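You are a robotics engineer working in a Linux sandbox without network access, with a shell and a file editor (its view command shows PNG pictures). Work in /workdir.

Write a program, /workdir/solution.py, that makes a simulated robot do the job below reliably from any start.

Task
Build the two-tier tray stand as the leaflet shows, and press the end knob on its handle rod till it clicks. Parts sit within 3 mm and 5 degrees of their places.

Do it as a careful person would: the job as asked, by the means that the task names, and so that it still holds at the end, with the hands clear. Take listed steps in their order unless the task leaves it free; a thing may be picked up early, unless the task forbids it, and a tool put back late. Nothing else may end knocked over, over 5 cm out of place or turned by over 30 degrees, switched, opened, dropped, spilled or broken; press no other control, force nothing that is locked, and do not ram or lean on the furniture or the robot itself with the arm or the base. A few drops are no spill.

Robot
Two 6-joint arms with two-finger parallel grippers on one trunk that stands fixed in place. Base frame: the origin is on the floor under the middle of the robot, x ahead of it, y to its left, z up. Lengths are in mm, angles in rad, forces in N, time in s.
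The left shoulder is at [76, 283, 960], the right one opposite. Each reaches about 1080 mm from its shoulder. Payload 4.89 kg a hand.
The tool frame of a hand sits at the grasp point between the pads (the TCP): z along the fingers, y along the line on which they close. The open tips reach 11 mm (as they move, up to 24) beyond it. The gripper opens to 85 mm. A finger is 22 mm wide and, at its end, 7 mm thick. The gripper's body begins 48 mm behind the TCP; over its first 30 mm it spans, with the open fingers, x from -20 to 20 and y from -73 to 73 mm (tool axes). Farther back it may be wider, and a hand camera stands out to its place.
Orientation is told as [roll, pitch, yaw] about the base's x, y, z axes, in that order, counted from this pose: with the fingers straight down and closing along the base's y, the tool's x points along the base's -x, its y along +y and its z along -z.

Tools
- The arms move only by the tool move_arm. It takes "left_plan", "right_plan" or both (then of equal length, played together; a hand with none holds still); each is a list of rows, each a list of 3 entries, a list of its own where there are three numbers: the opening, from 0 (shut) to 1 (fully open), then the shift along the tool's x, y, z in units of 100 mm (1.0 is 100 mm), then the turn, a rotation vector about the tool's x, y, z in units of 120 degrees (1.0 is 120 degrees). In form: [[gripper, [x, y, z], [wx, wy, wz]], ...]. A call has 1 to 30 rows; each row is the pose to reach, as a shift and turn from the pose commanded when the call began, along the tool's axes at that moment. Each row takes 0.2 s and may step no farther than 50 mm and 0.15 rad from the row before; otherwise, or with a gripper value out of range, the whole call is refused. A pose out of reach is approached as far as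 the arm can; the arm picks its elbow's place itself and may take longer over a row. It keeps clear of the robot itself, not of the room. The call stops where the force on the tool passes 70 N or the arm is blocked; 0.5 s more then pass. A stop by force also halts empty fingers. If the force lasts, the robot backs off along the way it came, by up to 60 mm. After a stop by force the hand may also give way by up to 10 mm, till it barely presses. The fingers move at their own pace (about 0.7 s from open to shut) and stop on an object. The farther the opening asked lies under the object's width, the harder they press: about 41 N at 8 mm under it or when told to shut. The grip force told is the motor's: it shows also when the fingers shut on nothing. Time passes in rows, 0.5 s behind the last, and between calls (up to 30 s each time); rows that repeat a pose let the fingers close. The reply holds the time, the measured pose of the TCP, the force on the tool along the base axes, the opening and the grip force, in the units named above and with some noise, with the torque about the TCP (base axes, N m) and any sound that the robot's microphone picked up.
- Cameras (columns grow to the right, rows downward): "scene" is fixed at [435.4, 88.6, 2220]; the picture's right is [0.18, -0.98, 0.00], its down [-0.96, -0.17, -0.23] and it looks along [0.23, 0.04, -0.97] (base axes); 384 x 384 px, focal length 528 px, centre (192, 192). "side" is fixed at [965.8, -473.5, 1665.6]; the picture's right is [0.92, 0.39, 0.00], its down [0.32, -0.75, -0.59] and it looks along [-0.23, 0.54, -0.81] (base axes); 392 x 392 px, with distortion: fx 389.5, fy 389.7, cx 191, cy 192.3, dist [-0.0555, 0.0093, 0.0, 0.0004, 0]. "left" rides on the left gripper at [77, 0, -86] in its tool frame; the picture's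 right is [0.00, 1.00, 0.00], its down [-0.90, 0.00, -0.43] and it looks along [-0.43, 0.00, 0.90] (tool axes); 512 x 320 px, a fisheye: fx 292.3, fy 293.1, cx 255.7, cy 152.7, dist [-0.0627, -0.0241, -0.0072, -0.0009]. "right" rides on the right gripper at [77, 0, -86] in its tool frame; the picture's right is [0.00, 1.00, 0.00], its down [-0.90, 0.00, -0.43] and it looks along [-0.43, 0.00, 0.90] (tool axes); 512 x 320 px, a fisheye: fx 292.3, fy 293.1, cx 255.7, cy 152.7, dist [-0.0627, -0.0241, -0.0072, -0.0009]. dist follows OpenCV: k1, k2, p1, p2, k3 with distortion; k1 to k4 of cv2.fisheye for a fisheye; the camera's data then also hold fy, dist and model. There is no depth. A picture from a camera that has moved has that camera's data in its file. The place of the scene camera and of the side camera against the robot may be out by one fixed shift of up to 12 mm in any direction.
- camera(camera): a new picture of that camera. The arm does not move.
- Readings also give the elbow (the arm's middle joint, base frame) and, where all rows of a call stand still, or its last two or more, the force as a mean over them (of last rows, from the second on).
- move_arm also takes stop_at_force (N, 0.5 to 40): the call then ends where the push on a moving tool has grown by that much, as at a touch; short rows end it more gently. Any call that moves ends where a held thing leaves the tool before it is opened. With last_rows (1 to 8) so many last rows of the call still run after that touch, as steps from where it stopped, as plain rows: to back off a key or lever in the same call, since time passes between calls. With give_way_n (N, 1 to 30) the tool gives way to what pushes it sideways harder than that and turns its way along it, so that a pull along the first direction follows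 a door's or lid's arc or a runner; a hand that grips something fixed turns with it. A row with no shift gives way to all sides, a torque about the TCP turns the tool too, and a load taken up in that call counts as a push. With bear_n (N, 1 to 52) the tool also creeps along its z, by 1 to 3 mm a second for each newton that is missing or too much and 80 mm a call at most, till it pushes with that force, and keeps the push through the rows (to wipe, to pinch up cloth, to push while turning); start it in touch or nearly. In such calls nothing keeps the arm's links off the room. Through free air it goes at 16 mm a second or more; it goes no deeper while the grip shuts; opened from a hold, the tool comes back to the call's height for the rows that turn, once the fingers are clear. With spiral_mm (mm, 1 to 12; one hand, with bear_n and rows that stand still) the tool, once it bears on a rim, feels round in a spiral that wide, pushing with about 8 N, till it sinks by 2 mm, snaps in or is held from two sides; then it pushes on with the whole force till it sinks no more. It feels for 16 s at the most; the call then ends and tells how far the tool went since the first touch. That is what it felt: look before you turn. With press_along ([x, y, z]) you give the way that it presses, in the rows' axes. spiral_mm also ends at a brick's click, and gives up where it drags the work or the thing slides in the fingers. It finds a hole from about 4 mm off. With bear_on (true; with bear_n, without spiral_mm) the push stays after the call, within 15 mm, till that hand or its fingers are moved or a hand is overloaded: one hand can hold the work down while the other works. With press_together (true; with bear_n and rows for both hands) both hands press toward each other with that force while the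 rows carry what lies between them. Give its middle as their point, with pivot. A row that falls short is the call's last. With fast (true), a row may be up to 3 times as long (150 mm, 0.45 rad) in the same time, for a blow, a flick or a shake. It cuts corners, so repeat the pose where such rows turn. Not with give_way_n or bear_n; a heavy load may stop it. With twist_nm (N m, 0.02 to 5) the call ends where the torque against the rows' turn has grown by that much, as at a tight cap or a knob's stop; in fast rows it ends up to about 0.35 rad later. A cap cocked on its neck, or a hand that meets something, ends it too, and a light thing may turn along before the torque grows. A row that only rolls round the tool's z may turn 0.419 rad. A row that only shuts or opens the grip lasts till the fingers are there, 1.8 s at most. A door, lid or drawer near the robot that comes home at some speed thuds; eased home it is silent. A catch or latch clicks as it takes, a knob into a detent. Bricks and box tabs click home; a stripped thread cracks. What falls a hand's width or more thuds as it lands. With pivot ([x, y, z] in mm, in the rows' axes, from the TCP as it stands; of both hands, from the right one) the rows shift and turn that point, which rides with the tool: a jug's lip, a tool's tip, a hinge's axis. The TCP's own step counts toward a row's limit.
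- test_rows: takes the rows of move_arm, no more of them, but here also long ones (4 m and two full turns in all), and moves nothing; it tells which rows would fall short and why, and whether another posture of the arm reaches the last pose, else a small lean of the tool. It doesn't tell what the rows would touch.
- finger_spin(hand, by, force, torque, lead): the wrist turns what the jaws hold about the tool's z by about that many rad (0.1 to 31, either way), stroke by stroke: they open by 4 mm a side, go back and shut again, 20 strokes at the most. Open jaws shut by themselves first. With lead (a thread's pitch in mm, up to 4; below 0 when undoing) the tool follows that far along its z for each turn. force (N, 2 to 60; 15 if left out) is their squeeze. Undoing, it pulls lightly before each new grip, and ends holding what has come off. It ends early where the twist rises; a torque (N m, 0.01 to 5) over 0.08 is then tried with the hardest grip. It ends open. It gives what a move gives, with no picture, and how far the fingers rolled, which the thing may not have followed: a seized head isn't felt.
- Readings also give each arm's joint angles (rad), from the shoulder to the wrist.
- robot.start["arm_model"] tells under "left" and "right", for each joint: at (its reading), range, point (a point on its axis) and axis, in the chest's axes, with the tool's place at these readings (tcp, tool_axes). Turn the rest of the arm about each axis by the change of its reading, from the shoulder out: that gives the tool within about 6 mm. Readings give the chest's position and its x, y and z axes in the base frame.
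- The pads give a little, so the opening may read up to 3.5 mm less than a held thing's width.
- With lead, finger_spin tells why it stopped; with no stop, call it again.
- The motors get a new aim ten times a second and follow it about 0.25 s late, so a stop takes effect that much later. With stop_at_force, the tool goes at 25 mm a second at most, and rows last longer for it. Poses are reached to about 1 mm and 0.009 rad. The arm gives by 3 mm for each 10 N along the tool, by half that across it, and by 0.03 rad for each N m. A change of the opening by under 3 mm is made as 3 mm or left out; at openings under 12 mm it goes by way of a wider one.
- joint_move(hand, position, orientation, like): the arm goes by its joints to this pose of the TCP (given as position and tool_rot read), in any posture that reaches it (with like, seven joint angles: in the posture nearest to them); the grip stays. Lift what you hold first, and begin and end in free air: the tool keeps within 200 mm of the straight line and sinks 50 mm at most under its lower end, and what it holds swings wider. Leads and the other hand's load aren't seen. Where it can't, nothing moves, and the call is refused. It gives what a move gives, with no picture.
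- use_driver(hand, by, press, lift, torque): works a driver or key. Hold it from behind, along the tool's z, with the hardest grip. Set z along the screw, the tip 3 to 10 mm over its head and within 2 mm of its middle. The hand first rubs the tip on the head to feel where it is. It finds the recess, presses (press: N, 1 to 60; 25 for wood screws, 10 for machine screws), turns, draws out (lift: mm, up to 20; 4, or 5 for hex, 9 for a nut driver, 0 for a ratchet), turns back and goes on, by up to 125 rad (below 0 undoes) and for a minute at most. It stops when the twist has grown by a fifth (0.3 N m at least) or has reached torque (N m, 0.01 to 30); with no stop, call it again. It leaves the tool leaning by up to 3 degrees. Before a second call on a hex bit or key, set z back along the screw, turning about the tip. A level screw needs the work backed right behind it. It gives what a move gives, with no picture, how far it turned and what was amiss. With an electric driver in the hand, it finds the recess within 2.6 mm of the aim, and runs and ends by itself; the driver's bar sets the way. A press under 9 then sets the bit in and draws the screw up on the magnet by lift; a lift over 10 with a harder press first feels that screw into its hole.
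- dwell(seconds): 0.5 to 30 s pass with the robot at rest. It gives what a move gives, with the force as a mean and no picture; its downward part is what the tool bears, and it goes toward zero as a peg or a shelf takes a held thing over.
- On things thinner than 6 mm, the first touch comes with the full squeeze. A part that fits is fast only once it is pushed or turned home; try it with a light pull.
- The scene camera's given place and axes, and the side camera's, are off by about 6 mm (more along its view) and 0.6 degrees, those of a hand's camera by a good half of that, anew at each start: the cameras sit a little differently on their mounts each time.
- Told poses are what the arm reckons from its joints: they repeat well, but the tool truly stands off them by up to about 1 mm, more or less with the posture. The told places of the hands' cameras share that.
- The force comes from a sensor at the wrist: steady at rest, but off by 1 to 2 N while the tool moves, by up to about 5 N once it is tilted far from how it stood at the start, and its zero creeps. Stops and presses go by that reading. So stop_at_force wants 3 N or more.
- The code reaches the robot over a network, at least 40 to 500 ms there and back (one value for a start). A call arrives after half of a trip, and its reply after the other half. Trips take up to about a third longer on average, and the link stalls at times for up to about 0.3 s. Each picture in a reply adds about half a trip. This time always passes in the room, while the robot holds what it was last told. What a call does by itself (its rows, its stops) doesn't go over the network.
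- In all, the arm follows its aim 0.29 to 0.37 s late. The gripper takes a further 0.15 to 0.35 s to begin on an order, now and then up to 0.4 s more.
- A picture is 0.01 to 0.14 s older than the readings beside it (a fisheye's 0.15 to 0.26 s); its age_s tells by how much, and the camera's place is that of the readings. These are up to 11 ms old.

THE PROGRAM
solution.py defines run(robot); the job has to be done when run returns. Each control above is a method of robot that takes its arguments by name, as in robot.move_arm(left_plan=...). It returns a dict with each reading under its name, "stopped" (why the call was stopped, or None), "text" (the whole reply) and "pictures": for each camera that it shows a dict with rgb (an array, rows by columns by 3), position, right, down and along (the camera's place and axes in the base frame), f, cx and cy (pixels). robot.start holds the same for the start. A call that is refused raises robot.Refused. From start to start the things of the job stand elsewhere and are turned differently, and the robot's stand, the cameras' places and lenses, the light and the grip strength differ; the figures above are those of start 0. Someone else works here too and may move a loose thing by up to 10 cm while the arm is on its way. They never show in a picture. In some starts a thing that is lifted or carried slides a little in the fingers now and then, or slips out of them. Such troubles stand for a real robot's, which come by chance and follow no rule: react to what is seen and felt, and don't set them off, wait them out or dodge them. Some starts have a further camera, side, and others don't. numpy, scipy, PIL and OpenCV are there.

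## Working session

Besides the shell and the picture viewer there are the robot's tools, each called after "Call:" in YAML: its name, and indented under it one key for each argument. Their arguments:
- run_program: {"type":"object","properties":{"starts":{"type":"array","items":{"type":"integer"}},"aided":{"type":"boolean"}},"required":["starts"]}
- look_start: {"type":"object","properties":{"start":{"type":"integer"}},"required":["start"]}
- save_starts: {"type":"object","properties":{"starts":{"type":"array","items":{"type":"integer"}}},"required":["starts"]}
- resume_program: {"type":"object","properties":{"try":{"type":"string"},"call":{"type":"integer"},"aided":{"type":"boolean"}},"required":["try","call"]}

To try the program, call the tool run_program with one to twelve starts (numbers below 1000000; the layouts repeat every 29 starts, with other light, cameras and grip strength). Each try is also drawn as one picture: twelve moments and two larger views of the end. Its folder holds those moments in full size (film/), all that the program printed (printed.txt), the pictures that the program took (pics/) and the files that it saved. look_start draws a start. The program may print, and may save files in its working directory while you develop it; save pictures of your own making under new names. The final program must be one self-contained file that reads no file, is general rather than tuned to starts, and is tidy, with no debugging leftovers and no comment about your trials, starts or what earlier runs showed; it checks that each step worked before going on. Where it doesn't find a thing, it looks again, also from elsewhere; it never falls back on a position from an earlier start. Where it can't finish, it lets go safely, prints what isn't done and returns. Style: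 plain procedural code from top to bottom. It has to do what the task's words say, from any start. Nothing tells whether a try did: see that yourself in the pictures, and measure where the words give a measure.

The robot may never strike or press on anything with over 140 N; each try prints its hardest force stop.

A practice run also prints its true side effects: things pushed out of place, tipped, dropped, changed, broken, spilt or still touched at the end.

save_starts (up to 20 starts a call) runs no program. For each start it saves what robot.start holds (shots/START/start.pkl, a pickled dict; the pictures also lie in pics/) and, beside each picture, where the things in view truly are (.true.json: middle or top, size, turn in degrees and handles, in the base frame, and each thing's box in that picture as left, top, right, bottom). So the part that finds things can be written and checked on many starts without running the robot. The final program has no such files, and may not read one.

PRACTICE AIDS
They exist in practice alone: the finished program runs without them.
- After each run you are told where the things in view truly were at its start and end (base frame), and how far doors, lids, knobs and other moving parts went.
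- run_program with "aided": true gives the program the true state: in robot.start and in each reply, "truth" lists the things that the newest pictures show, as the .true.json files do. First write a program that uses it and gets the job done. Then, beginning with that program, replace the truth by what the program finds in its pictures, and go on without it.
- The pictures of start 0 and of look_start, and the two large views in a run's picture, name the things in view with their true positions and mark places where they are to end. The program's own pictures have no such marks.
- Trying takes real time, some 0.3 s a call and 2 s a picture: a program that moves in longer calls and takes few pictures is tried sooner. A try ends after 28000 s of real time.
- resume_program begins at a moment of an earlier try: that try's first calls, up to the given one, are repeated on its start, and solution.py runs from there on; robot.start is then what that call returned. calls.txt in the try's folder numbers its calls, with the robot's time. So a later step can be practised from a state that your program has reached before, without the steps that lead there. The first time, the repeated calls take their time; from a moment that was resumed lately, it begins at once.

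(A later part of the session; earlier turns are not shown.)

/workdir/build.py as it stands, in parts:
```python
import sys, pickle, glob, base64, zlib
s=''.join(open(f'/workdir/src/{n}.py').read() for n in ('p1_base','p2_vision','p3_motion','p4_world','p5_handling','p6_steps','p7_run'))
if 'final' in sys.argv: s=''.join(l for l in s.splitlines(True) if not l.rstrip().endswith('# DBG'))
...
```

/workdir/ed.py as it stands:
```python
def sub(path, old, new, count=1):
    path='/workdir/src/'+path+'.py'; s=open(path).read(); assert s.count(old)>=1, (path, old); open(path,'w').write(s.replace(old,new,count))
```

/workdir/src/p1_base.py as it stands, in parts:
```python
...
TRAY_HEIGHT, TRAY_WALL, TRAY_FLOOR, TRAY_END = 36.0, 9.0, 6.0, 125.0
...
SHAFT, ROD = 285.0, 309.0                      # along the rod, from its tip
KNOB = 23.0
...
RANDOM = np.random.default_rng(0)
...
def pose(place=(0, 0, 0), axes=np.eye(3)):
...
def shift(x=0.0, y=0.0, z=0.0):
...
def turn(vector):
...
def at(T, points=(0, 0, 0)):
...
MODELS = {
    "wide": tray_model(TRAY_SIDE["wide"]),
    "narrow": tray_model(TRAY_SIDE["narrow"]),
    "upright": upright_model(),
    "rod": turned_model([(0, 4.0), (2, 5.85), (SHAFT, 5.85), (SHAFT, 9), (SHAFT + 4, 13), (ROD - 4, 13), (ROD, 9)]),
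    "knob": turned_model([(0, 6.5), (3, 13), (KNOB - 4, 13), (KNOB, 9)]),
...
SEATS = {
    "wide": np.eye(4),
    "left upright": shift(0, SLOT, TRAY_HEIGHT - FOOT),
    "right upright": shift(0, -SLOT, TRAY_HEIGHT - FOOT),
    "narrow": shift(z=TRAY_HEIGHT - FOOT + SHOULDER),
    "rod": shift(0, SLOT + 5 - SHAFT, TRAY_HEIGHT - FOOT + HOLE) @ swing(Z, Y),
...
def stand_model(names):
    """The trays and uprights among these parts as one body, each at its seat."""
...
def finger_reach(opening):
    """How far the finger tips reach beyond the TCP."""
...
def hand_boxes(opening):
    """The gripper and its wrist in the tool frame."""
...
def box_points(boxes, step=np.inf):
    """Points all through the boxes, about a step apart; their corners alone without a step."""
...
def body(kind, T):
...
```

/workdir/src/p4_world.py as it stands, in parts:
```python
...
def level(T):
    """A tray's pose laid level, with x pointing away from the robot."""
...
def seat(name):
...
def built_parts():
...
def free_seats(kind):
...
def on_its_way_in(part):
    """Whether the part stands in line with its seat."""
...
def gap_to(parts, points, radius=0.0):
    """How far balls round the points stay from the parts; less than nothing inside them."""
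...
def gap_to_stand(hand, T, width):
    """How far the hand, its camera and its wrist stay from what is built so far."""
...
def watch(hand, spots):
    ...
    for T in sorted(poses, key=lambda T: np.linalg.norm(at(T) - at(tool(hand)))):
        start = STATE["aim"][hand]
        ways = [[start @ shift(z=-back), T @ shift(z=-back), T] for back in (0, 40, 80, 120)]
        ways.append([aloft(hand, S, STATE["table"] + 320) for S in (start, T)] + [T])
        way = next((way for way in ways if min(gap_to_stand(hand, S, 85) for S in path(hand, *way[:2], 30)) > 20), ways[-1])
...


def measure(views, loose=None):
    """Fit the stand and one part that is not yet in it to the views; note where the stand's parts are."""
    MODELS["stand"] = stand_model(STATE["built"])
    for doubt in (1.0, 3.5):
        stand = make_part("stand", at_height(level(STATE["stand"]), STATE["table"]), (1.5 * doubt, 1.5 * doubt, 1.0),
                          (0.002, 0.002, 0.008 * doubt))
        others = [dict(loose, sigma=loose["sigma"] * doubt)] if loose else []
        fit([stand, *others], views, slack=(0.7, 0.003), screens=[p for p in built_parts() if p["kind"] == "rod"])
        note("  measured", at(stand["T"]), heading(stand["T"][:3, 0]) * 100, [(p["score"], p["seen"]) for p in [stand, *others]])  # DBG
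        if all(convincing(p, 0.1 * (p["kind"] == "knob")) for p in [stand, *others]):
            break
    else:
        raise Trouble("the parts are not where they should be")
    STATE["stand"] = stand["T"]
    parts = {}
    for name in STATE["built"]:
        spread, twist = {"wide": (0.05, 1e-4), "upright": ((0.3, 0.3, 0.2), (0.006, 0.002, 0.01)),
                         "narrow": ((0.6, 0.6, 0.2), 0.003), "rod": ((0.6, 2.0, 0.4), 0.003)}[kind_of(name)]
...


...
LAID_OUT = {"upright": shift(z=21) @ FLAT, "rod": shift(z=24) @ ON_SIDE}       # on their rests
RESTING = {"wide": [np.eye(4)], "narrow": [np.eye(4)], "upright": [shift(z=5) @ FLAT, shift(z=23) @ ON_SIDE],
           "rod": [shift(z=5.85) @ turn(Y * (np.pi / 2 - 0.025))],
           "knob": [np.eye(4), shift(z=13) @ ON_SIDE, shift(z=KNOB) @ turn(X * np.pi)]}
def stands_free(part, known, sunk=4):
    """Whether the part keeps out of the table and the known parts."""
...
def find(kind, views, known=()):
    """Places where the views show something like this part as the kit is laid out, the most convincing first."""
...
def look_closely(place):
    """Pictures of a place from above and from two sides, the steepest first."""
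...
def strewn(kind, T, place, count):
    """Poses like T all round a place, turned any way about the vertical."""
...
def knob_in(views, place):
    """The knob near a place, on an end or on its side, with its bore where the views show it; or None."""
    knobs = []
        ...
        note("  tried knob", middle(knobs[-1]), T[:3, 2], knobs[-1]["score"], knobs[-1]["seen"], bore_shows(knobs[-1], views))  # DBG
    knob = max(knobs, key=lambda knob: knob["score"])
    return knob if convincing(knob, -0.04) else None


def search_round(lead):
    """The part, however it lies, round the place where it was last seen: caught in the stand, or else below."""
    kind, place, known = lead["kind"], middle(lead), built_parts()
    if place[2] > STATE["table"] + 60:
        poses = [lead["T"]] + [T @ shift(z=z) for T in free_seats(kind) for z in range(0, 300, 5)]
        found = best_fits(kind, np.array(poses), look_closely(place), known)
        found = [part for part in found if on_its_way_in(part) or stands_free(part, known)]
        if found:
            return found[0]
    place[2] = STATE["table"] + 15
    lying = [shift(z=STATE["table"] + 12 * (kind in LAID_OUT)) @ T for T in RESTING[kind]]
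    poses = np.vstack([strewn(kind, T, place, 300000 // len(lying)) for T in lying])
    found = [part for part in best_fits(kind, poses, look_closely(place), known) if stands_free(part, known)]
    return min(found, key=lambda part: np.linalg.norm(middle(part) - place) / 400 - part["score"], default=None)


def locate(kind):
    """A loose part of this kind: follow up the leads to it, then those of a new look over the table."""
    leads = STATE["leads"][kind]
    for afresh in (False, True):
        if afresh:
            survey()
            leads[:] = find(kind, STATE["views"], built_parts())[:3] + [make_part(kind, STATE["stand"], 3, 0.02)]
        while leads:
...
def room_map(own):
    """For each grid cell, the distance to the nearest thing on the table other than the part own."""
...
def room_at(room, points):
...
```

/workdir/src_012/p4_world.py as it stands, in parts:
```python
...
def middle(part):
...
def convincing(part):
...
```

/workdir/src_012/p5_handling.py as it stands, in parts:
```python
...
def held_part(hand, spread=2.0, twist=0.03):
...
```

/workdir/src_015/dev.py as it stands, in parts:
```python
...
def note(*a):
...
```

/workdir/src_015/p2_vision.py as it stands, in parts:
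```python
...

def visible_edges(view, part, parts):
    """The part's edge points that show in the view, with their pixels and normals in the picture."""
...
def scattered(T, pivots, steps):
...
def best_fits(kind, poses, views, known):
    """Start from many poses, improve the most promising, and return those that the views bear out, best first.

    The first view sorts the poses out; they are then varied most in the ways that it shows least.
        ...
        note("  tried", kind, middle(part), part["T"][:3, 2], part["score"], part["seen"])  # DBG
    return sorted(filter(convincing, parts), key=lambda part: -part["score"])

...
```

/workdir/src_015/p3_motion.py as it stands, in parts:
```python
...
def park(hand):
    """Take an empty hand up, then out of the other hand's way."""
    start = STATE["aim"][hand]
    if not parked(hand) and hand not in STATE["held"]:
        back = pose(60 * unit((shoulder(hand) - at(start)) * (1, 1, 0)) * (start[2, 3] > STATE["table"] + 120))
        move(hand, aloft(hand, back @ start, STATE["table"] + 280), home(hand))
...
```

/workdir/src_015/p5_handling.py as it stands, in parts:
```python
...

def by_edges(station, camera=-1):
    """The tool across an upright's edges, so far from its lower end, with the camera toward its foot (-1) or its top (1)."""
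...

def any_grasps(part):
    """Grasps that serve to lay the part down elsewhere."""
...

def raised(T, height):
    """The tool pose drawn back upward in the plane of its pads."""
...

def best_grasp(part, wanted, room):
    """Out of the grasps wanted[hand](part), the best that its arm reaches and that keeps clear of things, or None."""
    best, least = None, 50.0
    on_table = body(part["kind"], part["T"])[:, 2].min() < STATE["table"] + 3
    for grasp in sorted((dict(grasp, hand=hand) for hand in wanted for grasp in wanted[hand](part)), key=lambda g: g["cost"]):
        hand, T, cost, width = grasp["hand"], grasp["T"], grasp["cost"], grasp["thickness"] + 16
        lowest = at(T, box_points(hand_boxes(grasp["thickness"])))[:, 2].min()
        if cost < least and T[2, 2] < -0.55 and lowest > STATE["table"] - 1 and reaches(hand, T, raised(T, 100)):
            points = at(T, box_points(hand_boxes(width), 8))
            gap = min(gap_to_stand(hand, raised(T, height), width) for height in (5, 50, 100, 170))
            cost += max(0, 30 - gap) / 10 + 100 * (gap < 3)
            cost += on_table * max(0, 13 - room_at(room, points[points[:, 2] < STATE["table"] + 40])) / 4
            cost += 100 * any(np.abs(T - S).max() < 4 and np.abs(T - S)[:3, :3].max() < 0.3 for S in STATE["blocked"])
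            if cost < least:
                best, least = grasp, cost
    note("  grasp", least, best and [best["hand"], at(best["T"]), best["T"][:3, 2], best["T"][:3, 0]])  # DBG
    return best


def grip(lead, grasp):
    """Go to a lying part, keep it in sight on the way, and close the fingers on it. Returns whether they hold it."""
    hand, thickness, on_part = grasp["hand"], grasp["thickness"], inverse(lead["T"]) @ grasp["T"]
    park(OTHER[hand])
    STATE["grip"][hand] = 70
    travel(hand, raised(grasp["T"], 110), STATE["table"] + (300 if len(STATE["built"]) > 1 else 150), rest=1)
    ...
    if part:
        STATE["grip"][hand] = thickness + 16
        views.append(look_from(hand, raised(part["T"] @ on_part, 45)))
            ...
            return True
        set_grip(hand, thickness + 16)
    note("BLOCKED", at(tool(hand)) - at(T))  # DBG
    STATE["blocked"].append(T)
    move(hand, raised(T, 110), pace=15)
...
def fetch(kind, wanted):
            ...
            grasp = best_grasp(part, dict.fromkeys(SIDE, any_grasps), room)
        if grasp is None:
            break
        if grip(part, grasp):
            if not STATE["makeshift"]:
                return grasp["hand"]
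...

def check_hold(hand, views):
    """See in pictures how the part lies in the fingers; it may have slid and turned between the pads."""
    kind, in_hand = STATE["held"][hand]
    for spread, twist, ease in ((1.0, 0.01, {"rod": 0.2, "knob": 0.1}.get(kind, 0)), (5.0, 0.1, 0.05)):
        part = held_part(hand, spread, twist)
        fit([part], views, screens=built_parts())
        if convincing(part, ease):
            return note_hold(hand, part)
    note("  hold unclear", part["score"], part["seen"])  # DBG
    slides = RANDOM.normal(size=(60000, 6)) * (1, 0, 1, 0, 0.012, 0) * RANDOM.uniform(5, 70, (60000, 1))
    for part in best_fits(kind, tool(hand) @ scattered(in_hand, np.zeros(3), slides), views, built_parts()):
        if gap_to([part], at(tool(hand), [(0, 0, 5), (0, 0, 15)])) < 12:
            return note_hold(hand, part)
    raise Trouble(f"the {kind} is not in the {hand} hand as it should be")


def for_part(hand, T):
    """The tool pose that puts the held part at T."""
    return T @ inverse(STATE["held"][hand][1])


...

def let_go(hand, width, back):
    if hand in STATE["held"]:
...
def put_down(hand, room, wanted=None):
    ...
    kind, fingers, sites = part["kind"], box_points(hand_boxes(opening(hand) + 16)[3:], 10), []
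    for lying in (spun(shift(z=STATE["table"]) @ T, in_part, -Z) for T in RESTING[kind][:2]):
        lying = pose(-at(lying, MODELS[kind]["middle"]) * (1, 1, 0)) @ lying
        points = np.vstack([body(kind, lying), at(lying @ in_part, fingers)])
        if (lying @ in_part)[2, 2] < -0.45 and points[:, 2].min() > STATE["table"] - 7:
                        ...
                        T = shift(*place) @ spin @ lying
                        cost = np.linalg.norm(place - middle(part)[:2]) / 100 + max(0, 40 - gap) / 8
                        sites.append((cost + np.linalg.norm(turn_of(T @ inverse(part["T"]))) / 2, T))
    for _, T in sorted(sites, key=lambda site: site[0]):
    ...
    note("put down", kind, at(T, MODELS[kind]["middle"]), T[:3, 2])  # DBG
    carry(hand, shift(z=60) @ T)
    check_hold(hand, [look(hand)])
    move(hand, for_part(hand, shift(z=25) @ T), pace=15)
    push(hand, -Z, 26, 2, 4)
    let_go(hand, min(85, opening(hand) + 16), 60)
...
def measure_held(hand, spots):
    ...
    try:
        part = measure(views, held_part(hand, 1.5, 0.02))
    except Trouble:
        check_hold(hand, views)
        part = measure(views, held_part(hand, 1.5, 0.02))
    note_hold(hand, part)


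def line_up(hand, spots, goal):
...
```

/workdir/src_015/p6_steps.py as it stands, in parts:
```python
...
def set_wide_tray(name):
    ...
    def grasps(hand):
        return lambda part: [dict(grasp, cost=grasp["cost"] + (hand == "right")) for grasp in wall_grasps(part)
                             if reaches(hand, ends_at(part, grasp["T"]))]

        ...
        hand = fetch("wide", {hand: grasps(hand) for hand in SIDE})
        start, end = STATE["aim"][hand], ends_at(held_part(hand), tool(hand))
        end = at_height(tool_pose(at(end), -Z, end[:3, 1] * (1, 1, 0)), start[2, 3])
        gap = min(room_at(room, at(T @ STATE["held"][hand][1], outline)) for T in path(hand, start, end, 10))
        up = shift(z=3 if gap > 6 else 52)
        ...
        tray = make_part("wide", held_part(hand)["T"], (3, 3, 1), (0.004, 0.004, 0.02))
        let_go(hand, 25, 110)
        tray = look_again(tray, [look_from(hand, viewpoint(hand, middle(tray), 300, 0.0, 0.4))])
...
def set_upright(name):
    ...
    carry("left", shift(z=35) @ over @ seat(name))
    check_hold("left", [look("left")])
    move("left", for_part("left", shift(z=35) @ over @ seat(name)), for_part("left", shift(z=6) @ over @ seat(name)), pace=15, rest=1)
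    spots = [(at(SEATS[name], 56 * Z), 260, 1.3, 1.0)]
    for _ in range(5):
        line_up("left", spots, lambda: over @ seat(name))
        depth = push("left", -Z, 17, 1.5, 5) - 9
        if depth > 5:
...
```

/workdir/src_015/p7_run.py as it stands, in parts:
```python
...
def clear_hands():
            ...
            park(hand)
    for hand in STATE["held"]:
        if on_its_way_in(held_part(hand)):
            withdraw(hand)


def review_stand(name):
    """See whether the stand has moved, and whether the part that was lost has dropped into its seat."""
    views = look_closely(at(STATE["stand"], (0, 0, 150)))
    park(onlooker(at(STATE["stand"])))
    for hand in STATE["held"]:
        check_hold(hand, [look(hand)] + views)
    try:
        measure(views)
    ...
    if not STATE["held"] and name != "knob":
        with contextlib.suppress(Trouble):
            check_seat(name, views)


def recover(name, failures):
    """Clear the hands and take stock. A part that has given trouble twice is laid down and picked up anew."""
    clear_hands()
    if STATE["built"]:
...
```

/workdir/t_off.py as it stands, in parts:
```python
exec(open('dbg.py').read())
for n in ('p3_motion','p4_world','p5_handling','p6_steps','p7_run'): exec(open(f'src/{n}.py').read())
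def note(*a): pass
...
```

```bash
cd /workdir && cat > t1.py <<'E'
from ed import sub
# ---- vision
sub('p2_vision','''    """Start from many poses, improve the most promising, and return those that the views bear out, best first.
''','''    """Start from many poses, improve the most promising, and return their fits to the views, best first.
''')
sub('p2_vision','''    return sorted(filter(convincing, parts), key=lambda part: -part["score"])''','''    return sorted(parts, key=lambda part: -evidence(part))''')
sub('p2_vision','''def visible_edges(view, part, parts):''','''def evidence(part):
    """How much more of the part's edges the pictures bear out than they deny."""
    return part["seen"] * (part["score"] - 0.5)


def visible_edges(view, part, parts):''')
# ---- world
s=open('src/p4_world.py').read()
a=s.index('def search_round(lead):'); b=s.index('def locate(kind):')
s=s[:a]+'''def search_round(lead):
    """The part, however it lies, round the place where it was last seen: caught in the stand, or else below."""
    kind, place, known = lead["kind"], middle(lead), built_parts()
    if place[2] > STATE["table"] + 60:
        poses = [lead["T"]] + [T @ shift(z=z) for T in free_seats(kind) for z in range(0, 300, 5)]
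        for part in filter(convincing, best_fits(kind, np.array(poses), look_closely(place), known)):
            if on_its_way_in(part) or (kind != "knob" and stands_free(part, known)):
                return part
    place[2] = STATE["table"] + 13
    views = look_closely(place)
    found = [knob_in(views, place)] if kind == "knob" else []
    if not found or found[0]["score"] < 0.72:
        lying = [shift(z=STATE["table"] + 12 * (kind in LAID_OUT)) @ T for T in RESTING[kind]]
        fits = best_fits(kind, np.vstack([strewn(kind, T, place, 300000 // len(lying)) for T in lying]), views, known)
        found += [knob_in(views, middle(part)) for part in fits[:4] + find(kind, views, known)] if found else fits
    found = [part for part in found if convincing(part, -0.07 * (kind == "knob")) and stands_free(part, known)]
    if not found:
        return None
    nearest = min(found, key=lambda part: np.linalg.norm(middle(part) - place) / 400 - part["score"])
    return max((part for part in found if np.linalg.norm(middle(part) - middle(nearest)) < 20), key=evidence)


'''+s[b:]
open('src/p4_world.py','w').write(s)
sub('p4_world','''    knob = max(knobs, key=lambda knob: knob["score"])
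    return knob if convincing(knob, -0.04) else None
''','''    return max(knobs, key=lambda knob: knob["score"])
''')
sub('p4_world','''    """The knob near a place, on an end or on its side, with its bore where the views show it; or None."""''','''    """The best fit of a knob near a place: on an end or on its side, with its bore where the views show it."""''')
sub('p4_world','''    for doubt in (1.0, 3.5):
''','''    trials = []
    for doubt in (1.0, 3.5):
''')
sub('p4_world','''        if all(convincing(p, 0.1 * (p["kind"] == "knob")) for p in [stand, *others]):
            break
    else:
        raise Trouble("the parts are not where they should be")
''','''        if all(convincing(p, 0.1 * (p["kind"] == "knob")) for p in [stand, *others]):
            trials.append([stand, *others])
            if stand["score"] > 0.7:
                break
    if not trials:
        raise Trouble("the parts are not where they should be")
    stand, *others = max(trials, key=lambda parts: sum(p["score"] for p in parts))
''')
# ---- handling
s=open('src/p5_handling.py').read()
a=s.index('def check_hold(hand, views):'); b=s.index('def for_part(hand, T):')
s=s[:a]+'''def check_hold(hand, views):
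    """See in pictures how the part lies in the fingers; it may have slid and turned between the pads."""
    kind, in_hand = STATE["held"][hand]
    part = held_part(hand, 1.0, 0.01)
    fit([part], views, screens=built_parts())
    if part["score"] < (0.46 if MODELS[kind]["barrels"] else 0.8):
        note("  hold unclear", part["score"], part["seen"])  # DBG
        slid = [held_part(hand, 5.0, 0.1)]
        fit(slid, views, screens=built_parts())
        slides = RANDOM.normal(size=(60000, 6)) * (1, 0, 1, 0, 0.012, 0) * RANDOM.uniform(5, 70, (60000, 1))
        slid += best_fits(kind, tool(hand) @ scattered(in_hand, np.zeros(3), slides), views, built_parts())
        slid = [other for other in slid if convincing(other, 0.05) and other["score"] > part["score"] + 0.08
                and gap_to([other], at(tool(hand), [(0, 0, 5), (0, 0, 15)])) < 12]
        part = max(slid, key=evidence, default=part)
    if part["score"] < 0.4:
        raise Trouble(f"the {kind} is not in the {hand} hand as it should be")
    note_hold(hand, part)


'''+s[b:]
open('src/p5_handling.py','w').write(s)
sub('p5_handling','''    try:
        part = measure(views, held_part(hand, 1.5, 0.02))
    except Trouble:
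        check_hold(hand, views)
        part = measure(views, held_part(hand, 1.5, 0.02))
    note_hold(hand, part)
''','''    with contextlib.suppress(Trouble):
        part = measure(views, held_part(hand, 1.5, 0.02))
        if part["score"] > 0.78 or MODELS[part["kind"]]["barrels"]:
            return note_hold(hand, part)
    check_hold(hand, views)
    note_hold(hand, measure(views, held_part(hand, 1.5, 0.02)))
''')
sub('p7_run','''    for hand in STATE["held"]:
        check_hold(hand, [look(hand)] + views)
    try:
        measure(views)
    except Trouble:
        poses = strewn("stand", STATE["stand"], at(STATE["stand"]), 300000)
        found = best_fits("stand", poses[poses[:, 0, 0] > 0], views, [])
        if not found:
            raise Trouble("the stand is not to be seen")
        STATE["stand"] = at_height(level(found[0]["T"]), STATE["table"])
        measure(views)
''','''    MODELS["stand"] = stand_model(STATE["built"])
    stand = make_part("stand", STATE["stand"], (4, 4, 1), (0.002, 0.002, 0.03))
    fit([stand], views, slack=(0.7, 0.003))
    if stand["score"] < 0.8:
        poses = strewn("stand", STATE["stand"], at(STATE["stand"]), 300000)
        stand = max([stand] + best_fits("stand", poses[poses[:, 0, 0] > 0], views, []), key=evidence)
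    if not convincing(stand):
        raise Trouble("the stand is not to be seen")
    STATE["stand"] = at_height(level(stand["T"]), STATE["table"])
    measure(views)
''')
E
python3 t1.py; grep -n "best_fits" src/*.py
```

```text
src/p2_vision.py:331:def best_fits(kind, poses, views, known):
src/p4_world.py:228:        for part in filter(convincing, best_fits(kind, np.array(poses), look_closely(place), known)):
src/p4_world.py:236:        fits = best_fits(kind, np.vstack([strewn(kind, T, place, 300000 // len(lying)) for T in lying]), views, known)
src/p5_handling.py:175:        slid += best_fits(kind, tool(hand) @ scattered(in_hand, np.zeros(3), slides), views, built_parts())
src/p7_run.py:30:        stand = max([stand] + best_fits("stand", poses[poses[:, 0, 0] > 0], views, []), key=evidence)
```

```bash
cd /workdir && cat > t1.py <<'E'
from ed import sub
sub('p3_motion','''    """Take an empty hand up, then out of the other hand's way."""
    start = STATE["aim"][hand]
    if not parked(hand) and hand not in STATE["held"]:
''','''    """Take a hand up, then out of the other hand's way."""
    start = STATE["aim"][hand]
    if hand in STATE["held"]:
        carry_aside(hand)
    elif not parked(hand):
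''')
sub('p5_handling','''def let_go(hand, width, back):''','''def carry_aside(hand):
    """Hold the part low over the hand's own side of the table."""
    part, now = held_part(hand), at(STATE["aim"][hand])
    drop = body(part["kind"], part["T"])[:, 2].min() - STATE["table"] - 70
    for x, y in ((720, 380), (720, 320), (780, 320), (660, 320)):
        step = shift(x - now[0], 70 + y * SIDE[hand] - now[1], max(-drop, STATE["table"] + 110 - now[2]))
        if reaches(hand, step @ STATE["aim"][hand]):
            if np.linalg.norm(at(step)) > 20:
                carry(hand, step @ part["T"])
            return


def let_go(hand, width, back):''')
sub('p5_handling','''def by_edges(station, camera=-1):''','''def lug_grasps(tray):
    """From above over an end wall and its lug together."""
    poses = [tray["T"] @ tool_pose((0, end * (TRAY_END + 4.75), TRAY_HEIGHT - 1), -Z, camera * Y)
             for end in (-1, 1) for camera in (-1, 1)]
    return [make_grasp(T[0, 3] / 100 + 3, T, 27.5) for T in poses]


def by_edges(station, camera=-1):''')
s=open('src/p5_handling.py').read()
a=s.index('def any_grasps(part):'); b=s.index('def raised(T, height):')
s=s[:a]+'''def end_grasps(knob):
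    """From end to end of a knob that lies on its side."""
    T = tool_pose((8 - finger_reach(KNOB), 0, KNOB / 2), X, Z)
    return [make_grasp(1, spun(knob["T"], T, -Z) @ T @ turn(Z * angle), KNOB) for angle in (0, np.pi)]


def leaning(grasps):
    """The grasps as they are, and leant over in the plane of their pads for a longer reach."""
    leant = []
    for grasp in grasps:
        tip = finger_reach(grasp["thickness"])
        for lean in (0.0, 0.45, -0.45):
            T = grasp["T"] @ shift(z=tip - 11 * abs(np.sin(lean))) @ turn(Y * lean) @ shift(z=-tip)
            leant.append(make_grasp(grasp["cost"] + 4 * abs(lean), T, grasp["thickness"]))
    return leant


def any_grasps(part):
    """Grasps that serve to lay the part down elsewhere."""
    if part["kind"] == "upright":
        return leaning(edge_grasps(part, (105, 80, 140, 50, 170, 205, 15), (-1, 1))) + face_grasps(part)
    if part["kind"] == "rod":
        return leaning(rod_grasps(part, SHAFT + 14.5, 26) + rod_grasps(part, 200, 11.7) + rod_grasps(part, 120, 11.7))
    if part["kind"] == "knob":
        return knob_grasps(part) + knob_grasps(dict(part, T=part["T"] @ RESTING["knob"][2])) + leaning(end_grasps(part))
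    return leaning(wall_grasps(part) + lug_grasps(part))


'''+s[b:]
a=s.index('def best_grasp('); b=s.index('def grip(lead, grasp):')
s=s[:a]+'''def best_grasp(part, wanted, room):
    """Out of the grasps wanted[hand](part), the best that its arm reaches and that keeps clear of things, or None."""
    best, least = None, 50.0
    on_table = body(part["kind"], part["T"])[:, 2].min() < STATE["table"] + 3
    grasps = [dict(grasp, hand=hand, width=grasp["thickness"] + slack, cost=grasp["cost"] + (16 - slack) / 8)
              for hand in wanted for grasp in wanted[hand](part) for slack in (16, 7)]
    for grasp in sorted(grasps, key=lambda grasp: grasp["cost"]):
        hand, width = grasp["hand"], grasp["width"]
        too_low = max(0, STATE["table"] + 0.5 - at(grasp["T"], box_points(hand_boxes(grasp["thickness"])))[:, 2].min())
        T, cost = raised(grasp["T"], too_low), grasp["cost"] + too_low / 2
        if cost < least and T[2, 2] < -0.55 and too_low < 5 and reaches(hand, T, raised(T, 100)):
            points = at(T, box_points(hand_boxes(width), 8))
            gap = min(gap_to_stand(hand, raised(T, height), width) for height in (5, 50, 100, 170))
            cost += max(0, 30 - gap) / 10 + 100 * (gap < 3)
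            cost += on_table * max(0, 13 - room_at(room, points[points[:, 2] < STATE["table"] + 40])) / 4
            cost += 100 * any(np.abs(T - S).max() < 4 and np.abs(T - S)[:3, :3].max() < 0.3 and width >= tried
                              for S, tried in STATE["blocked"])
            if cost < least:
                best, least = dict(grasp, T=T), cost
    note("  grasp", least, best and [best["hand"], at(best["T"]), best["T"][:3, 2], best["T"][:3, 0], best["width"]])  # DBG
    return best


'''+s[b:]
open('src/p5_handling.py','w').write(s)
sub('p5_handling','STATE["grip"][hand] = thickness + 16','STATE["grip"][hand] = grasp["width"]')
sub('p5_handling','set_grip(hand, thickness + 16)','set_grip(hand, grasp["width"])')
sub('p5_handling','STATE["blocked"].append(T)','STATE["blocked"].append((T, grasp["width"]))')
sub('p5_handling','''        if grasp is None:
            break
''','''        if grasp is None:
            del STATE["leads"][kind][0]
            break
''')
sub('p5_handling','''    for lying in (spun(shift(z=STATE["table"]) @ T, in_part, -Z) for T in RESTING[kind][:2]):
        lying = pose(-at(lying, MODELS[kind]["middle"]) * (1, 1, 0)) @ lying
''','''    for rank, lying in ((i, T @ turn(Z * angle)) for i, T in enumerate(RESTING[kind][:2]) for angle in (0, np.pi)):
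        lying = spun(lying, in_part, -Z) if MODELS[kind]["barrels"] else lying
        lying = shift(*-at(lying, MODELS[kind]["middle"])[:2], STATE["table"]) @ lying
''')
sub('p5_handling','''/ 100 + max(0, 40 - gap) / 8
''','''/ 100 + max(0, 40 - gap) / 8 + 2 * rank
''')
sub('p5_handling','''    carry(hand, shift(z=60) @ T)
    check_hold(hand, [look(hand)])
''','''    carry(hand, shift(z=60) @ T)
    with contextlib.suppress(Trouble):
        check_hold(hand, [look(hand)])
''')
sub('p6_steps','for grasp in wall_grasps(part)\n                             if reaches(hand, ends_at','for grasp in any_grasps(part)\n                             if reaches(hand, ends_at')
sub('p6_steps','''        start, end = STATE["aim"][hand], ends_at(held_part(hand), tool(hand))
        end = at_height(tool_pose(at(end), -Z, end[:3, 1] * (1, 1, 0)), start[2, 3])
''','''        start = STATE["aim"][hand]
        end = at_height(ends_at(held_part(hand), start), start[2, 3])
''')
sub('p6_steps','let_go(hand, 25, 110)','let_go(hand, opening(hand) + 16, 110)')
sub('p6_steps','''    check_hold("left", [look("left")])
    move("left", for_part("left", shift(z=35) @ over @ seat(name)), for_part("left", shift(z=6) @ over @ seat(name)), pace=15, rest=1)
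    spots = [(at(SEATS[name], 56 * Z), 260, 1.3, 1.0)]
''','''    spots = [(at(SEATS[name], 56 * Z), 260, 1.3, 1.0)]
    measure_held("left", spots)
    move("left", *(for_part("left", shift(z=z) @ over @ seat(name)) for z in (35, 2)), pace=15, rest=1)
''')
exec(open('/workdir/t_off.py').read())
def note(*a): print(*[np.round(x,2) if isinstance(x,np.ndarray) else x for x in a])
R=restore('015_start23','trouble wide 0',23)
part=STATE['leads']['wide'][0]; room=room_map(part); t=time.time()
for dx,dy,yaw in ((0,0,0),(25,0,0),(25,-80,0.3),(25,100,-0.3),(25,0,0.5),(25,0,-0.5)):
    p=dict(part,T=shift(dx,dy)@part['T']@turn(Z*yaw)); best_grasp(p,dict.fromkeys(SIDE,any_grasps),room*0+100)
print(time.time()-t)
R=restore('015_start18','trouble knob 1',18)
part=STATE['leads']['knob'][0]; room=room_map(part); t=time.time()
best_grasp(part,{'right':knob_grasps},room); best_grasp(part,dict.fromkeys(SIDE,any_grasps),room); print(time.time()-t)
E
python3 t1.py
```

```text
wall 763.0
  grasp 14.658443171258487 ['right', array([975.735, -75.743, 776.889]), array([ 0.434, -0.037, -0.9  ]), array([ 0.897, -0.079,  0.436]), 43.5]
  grasp 15.135657815030903 ['left', array([1023.457,  182.76 ,  777.299]), array([ 0.434, -0.037, -0.9  ]), array([-0.897,  0.079, -0.436]), 43.5]
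  grasp 50.0 None
  grasp 14.531552665276827 ['left', array([963.76 ,  36.335, 776.868]), array([ 0.404, -0.163, -0.9  ]), array([-0.833,  0.341, -0.435]), 43.5]
  grasp 11.124220381653815 ['left', array([944.266,  29.924, 776.92 ]), array([ 0.175, -0.397, -0.901]), array([-0.36 ,  0.826, -0.434]), 25.0]
  grasp 50.0 None
0.28378796577453613
wall 706.0
  grasp 50.0 None
  grasp 2.8 ['right', array([ 906.169, -140.543,  769.667]), array([ 0.403,  0.164, -0.9  ]), array([-0.844, -0.313, -0.435]), 39.0]
0.5886192321777344
```

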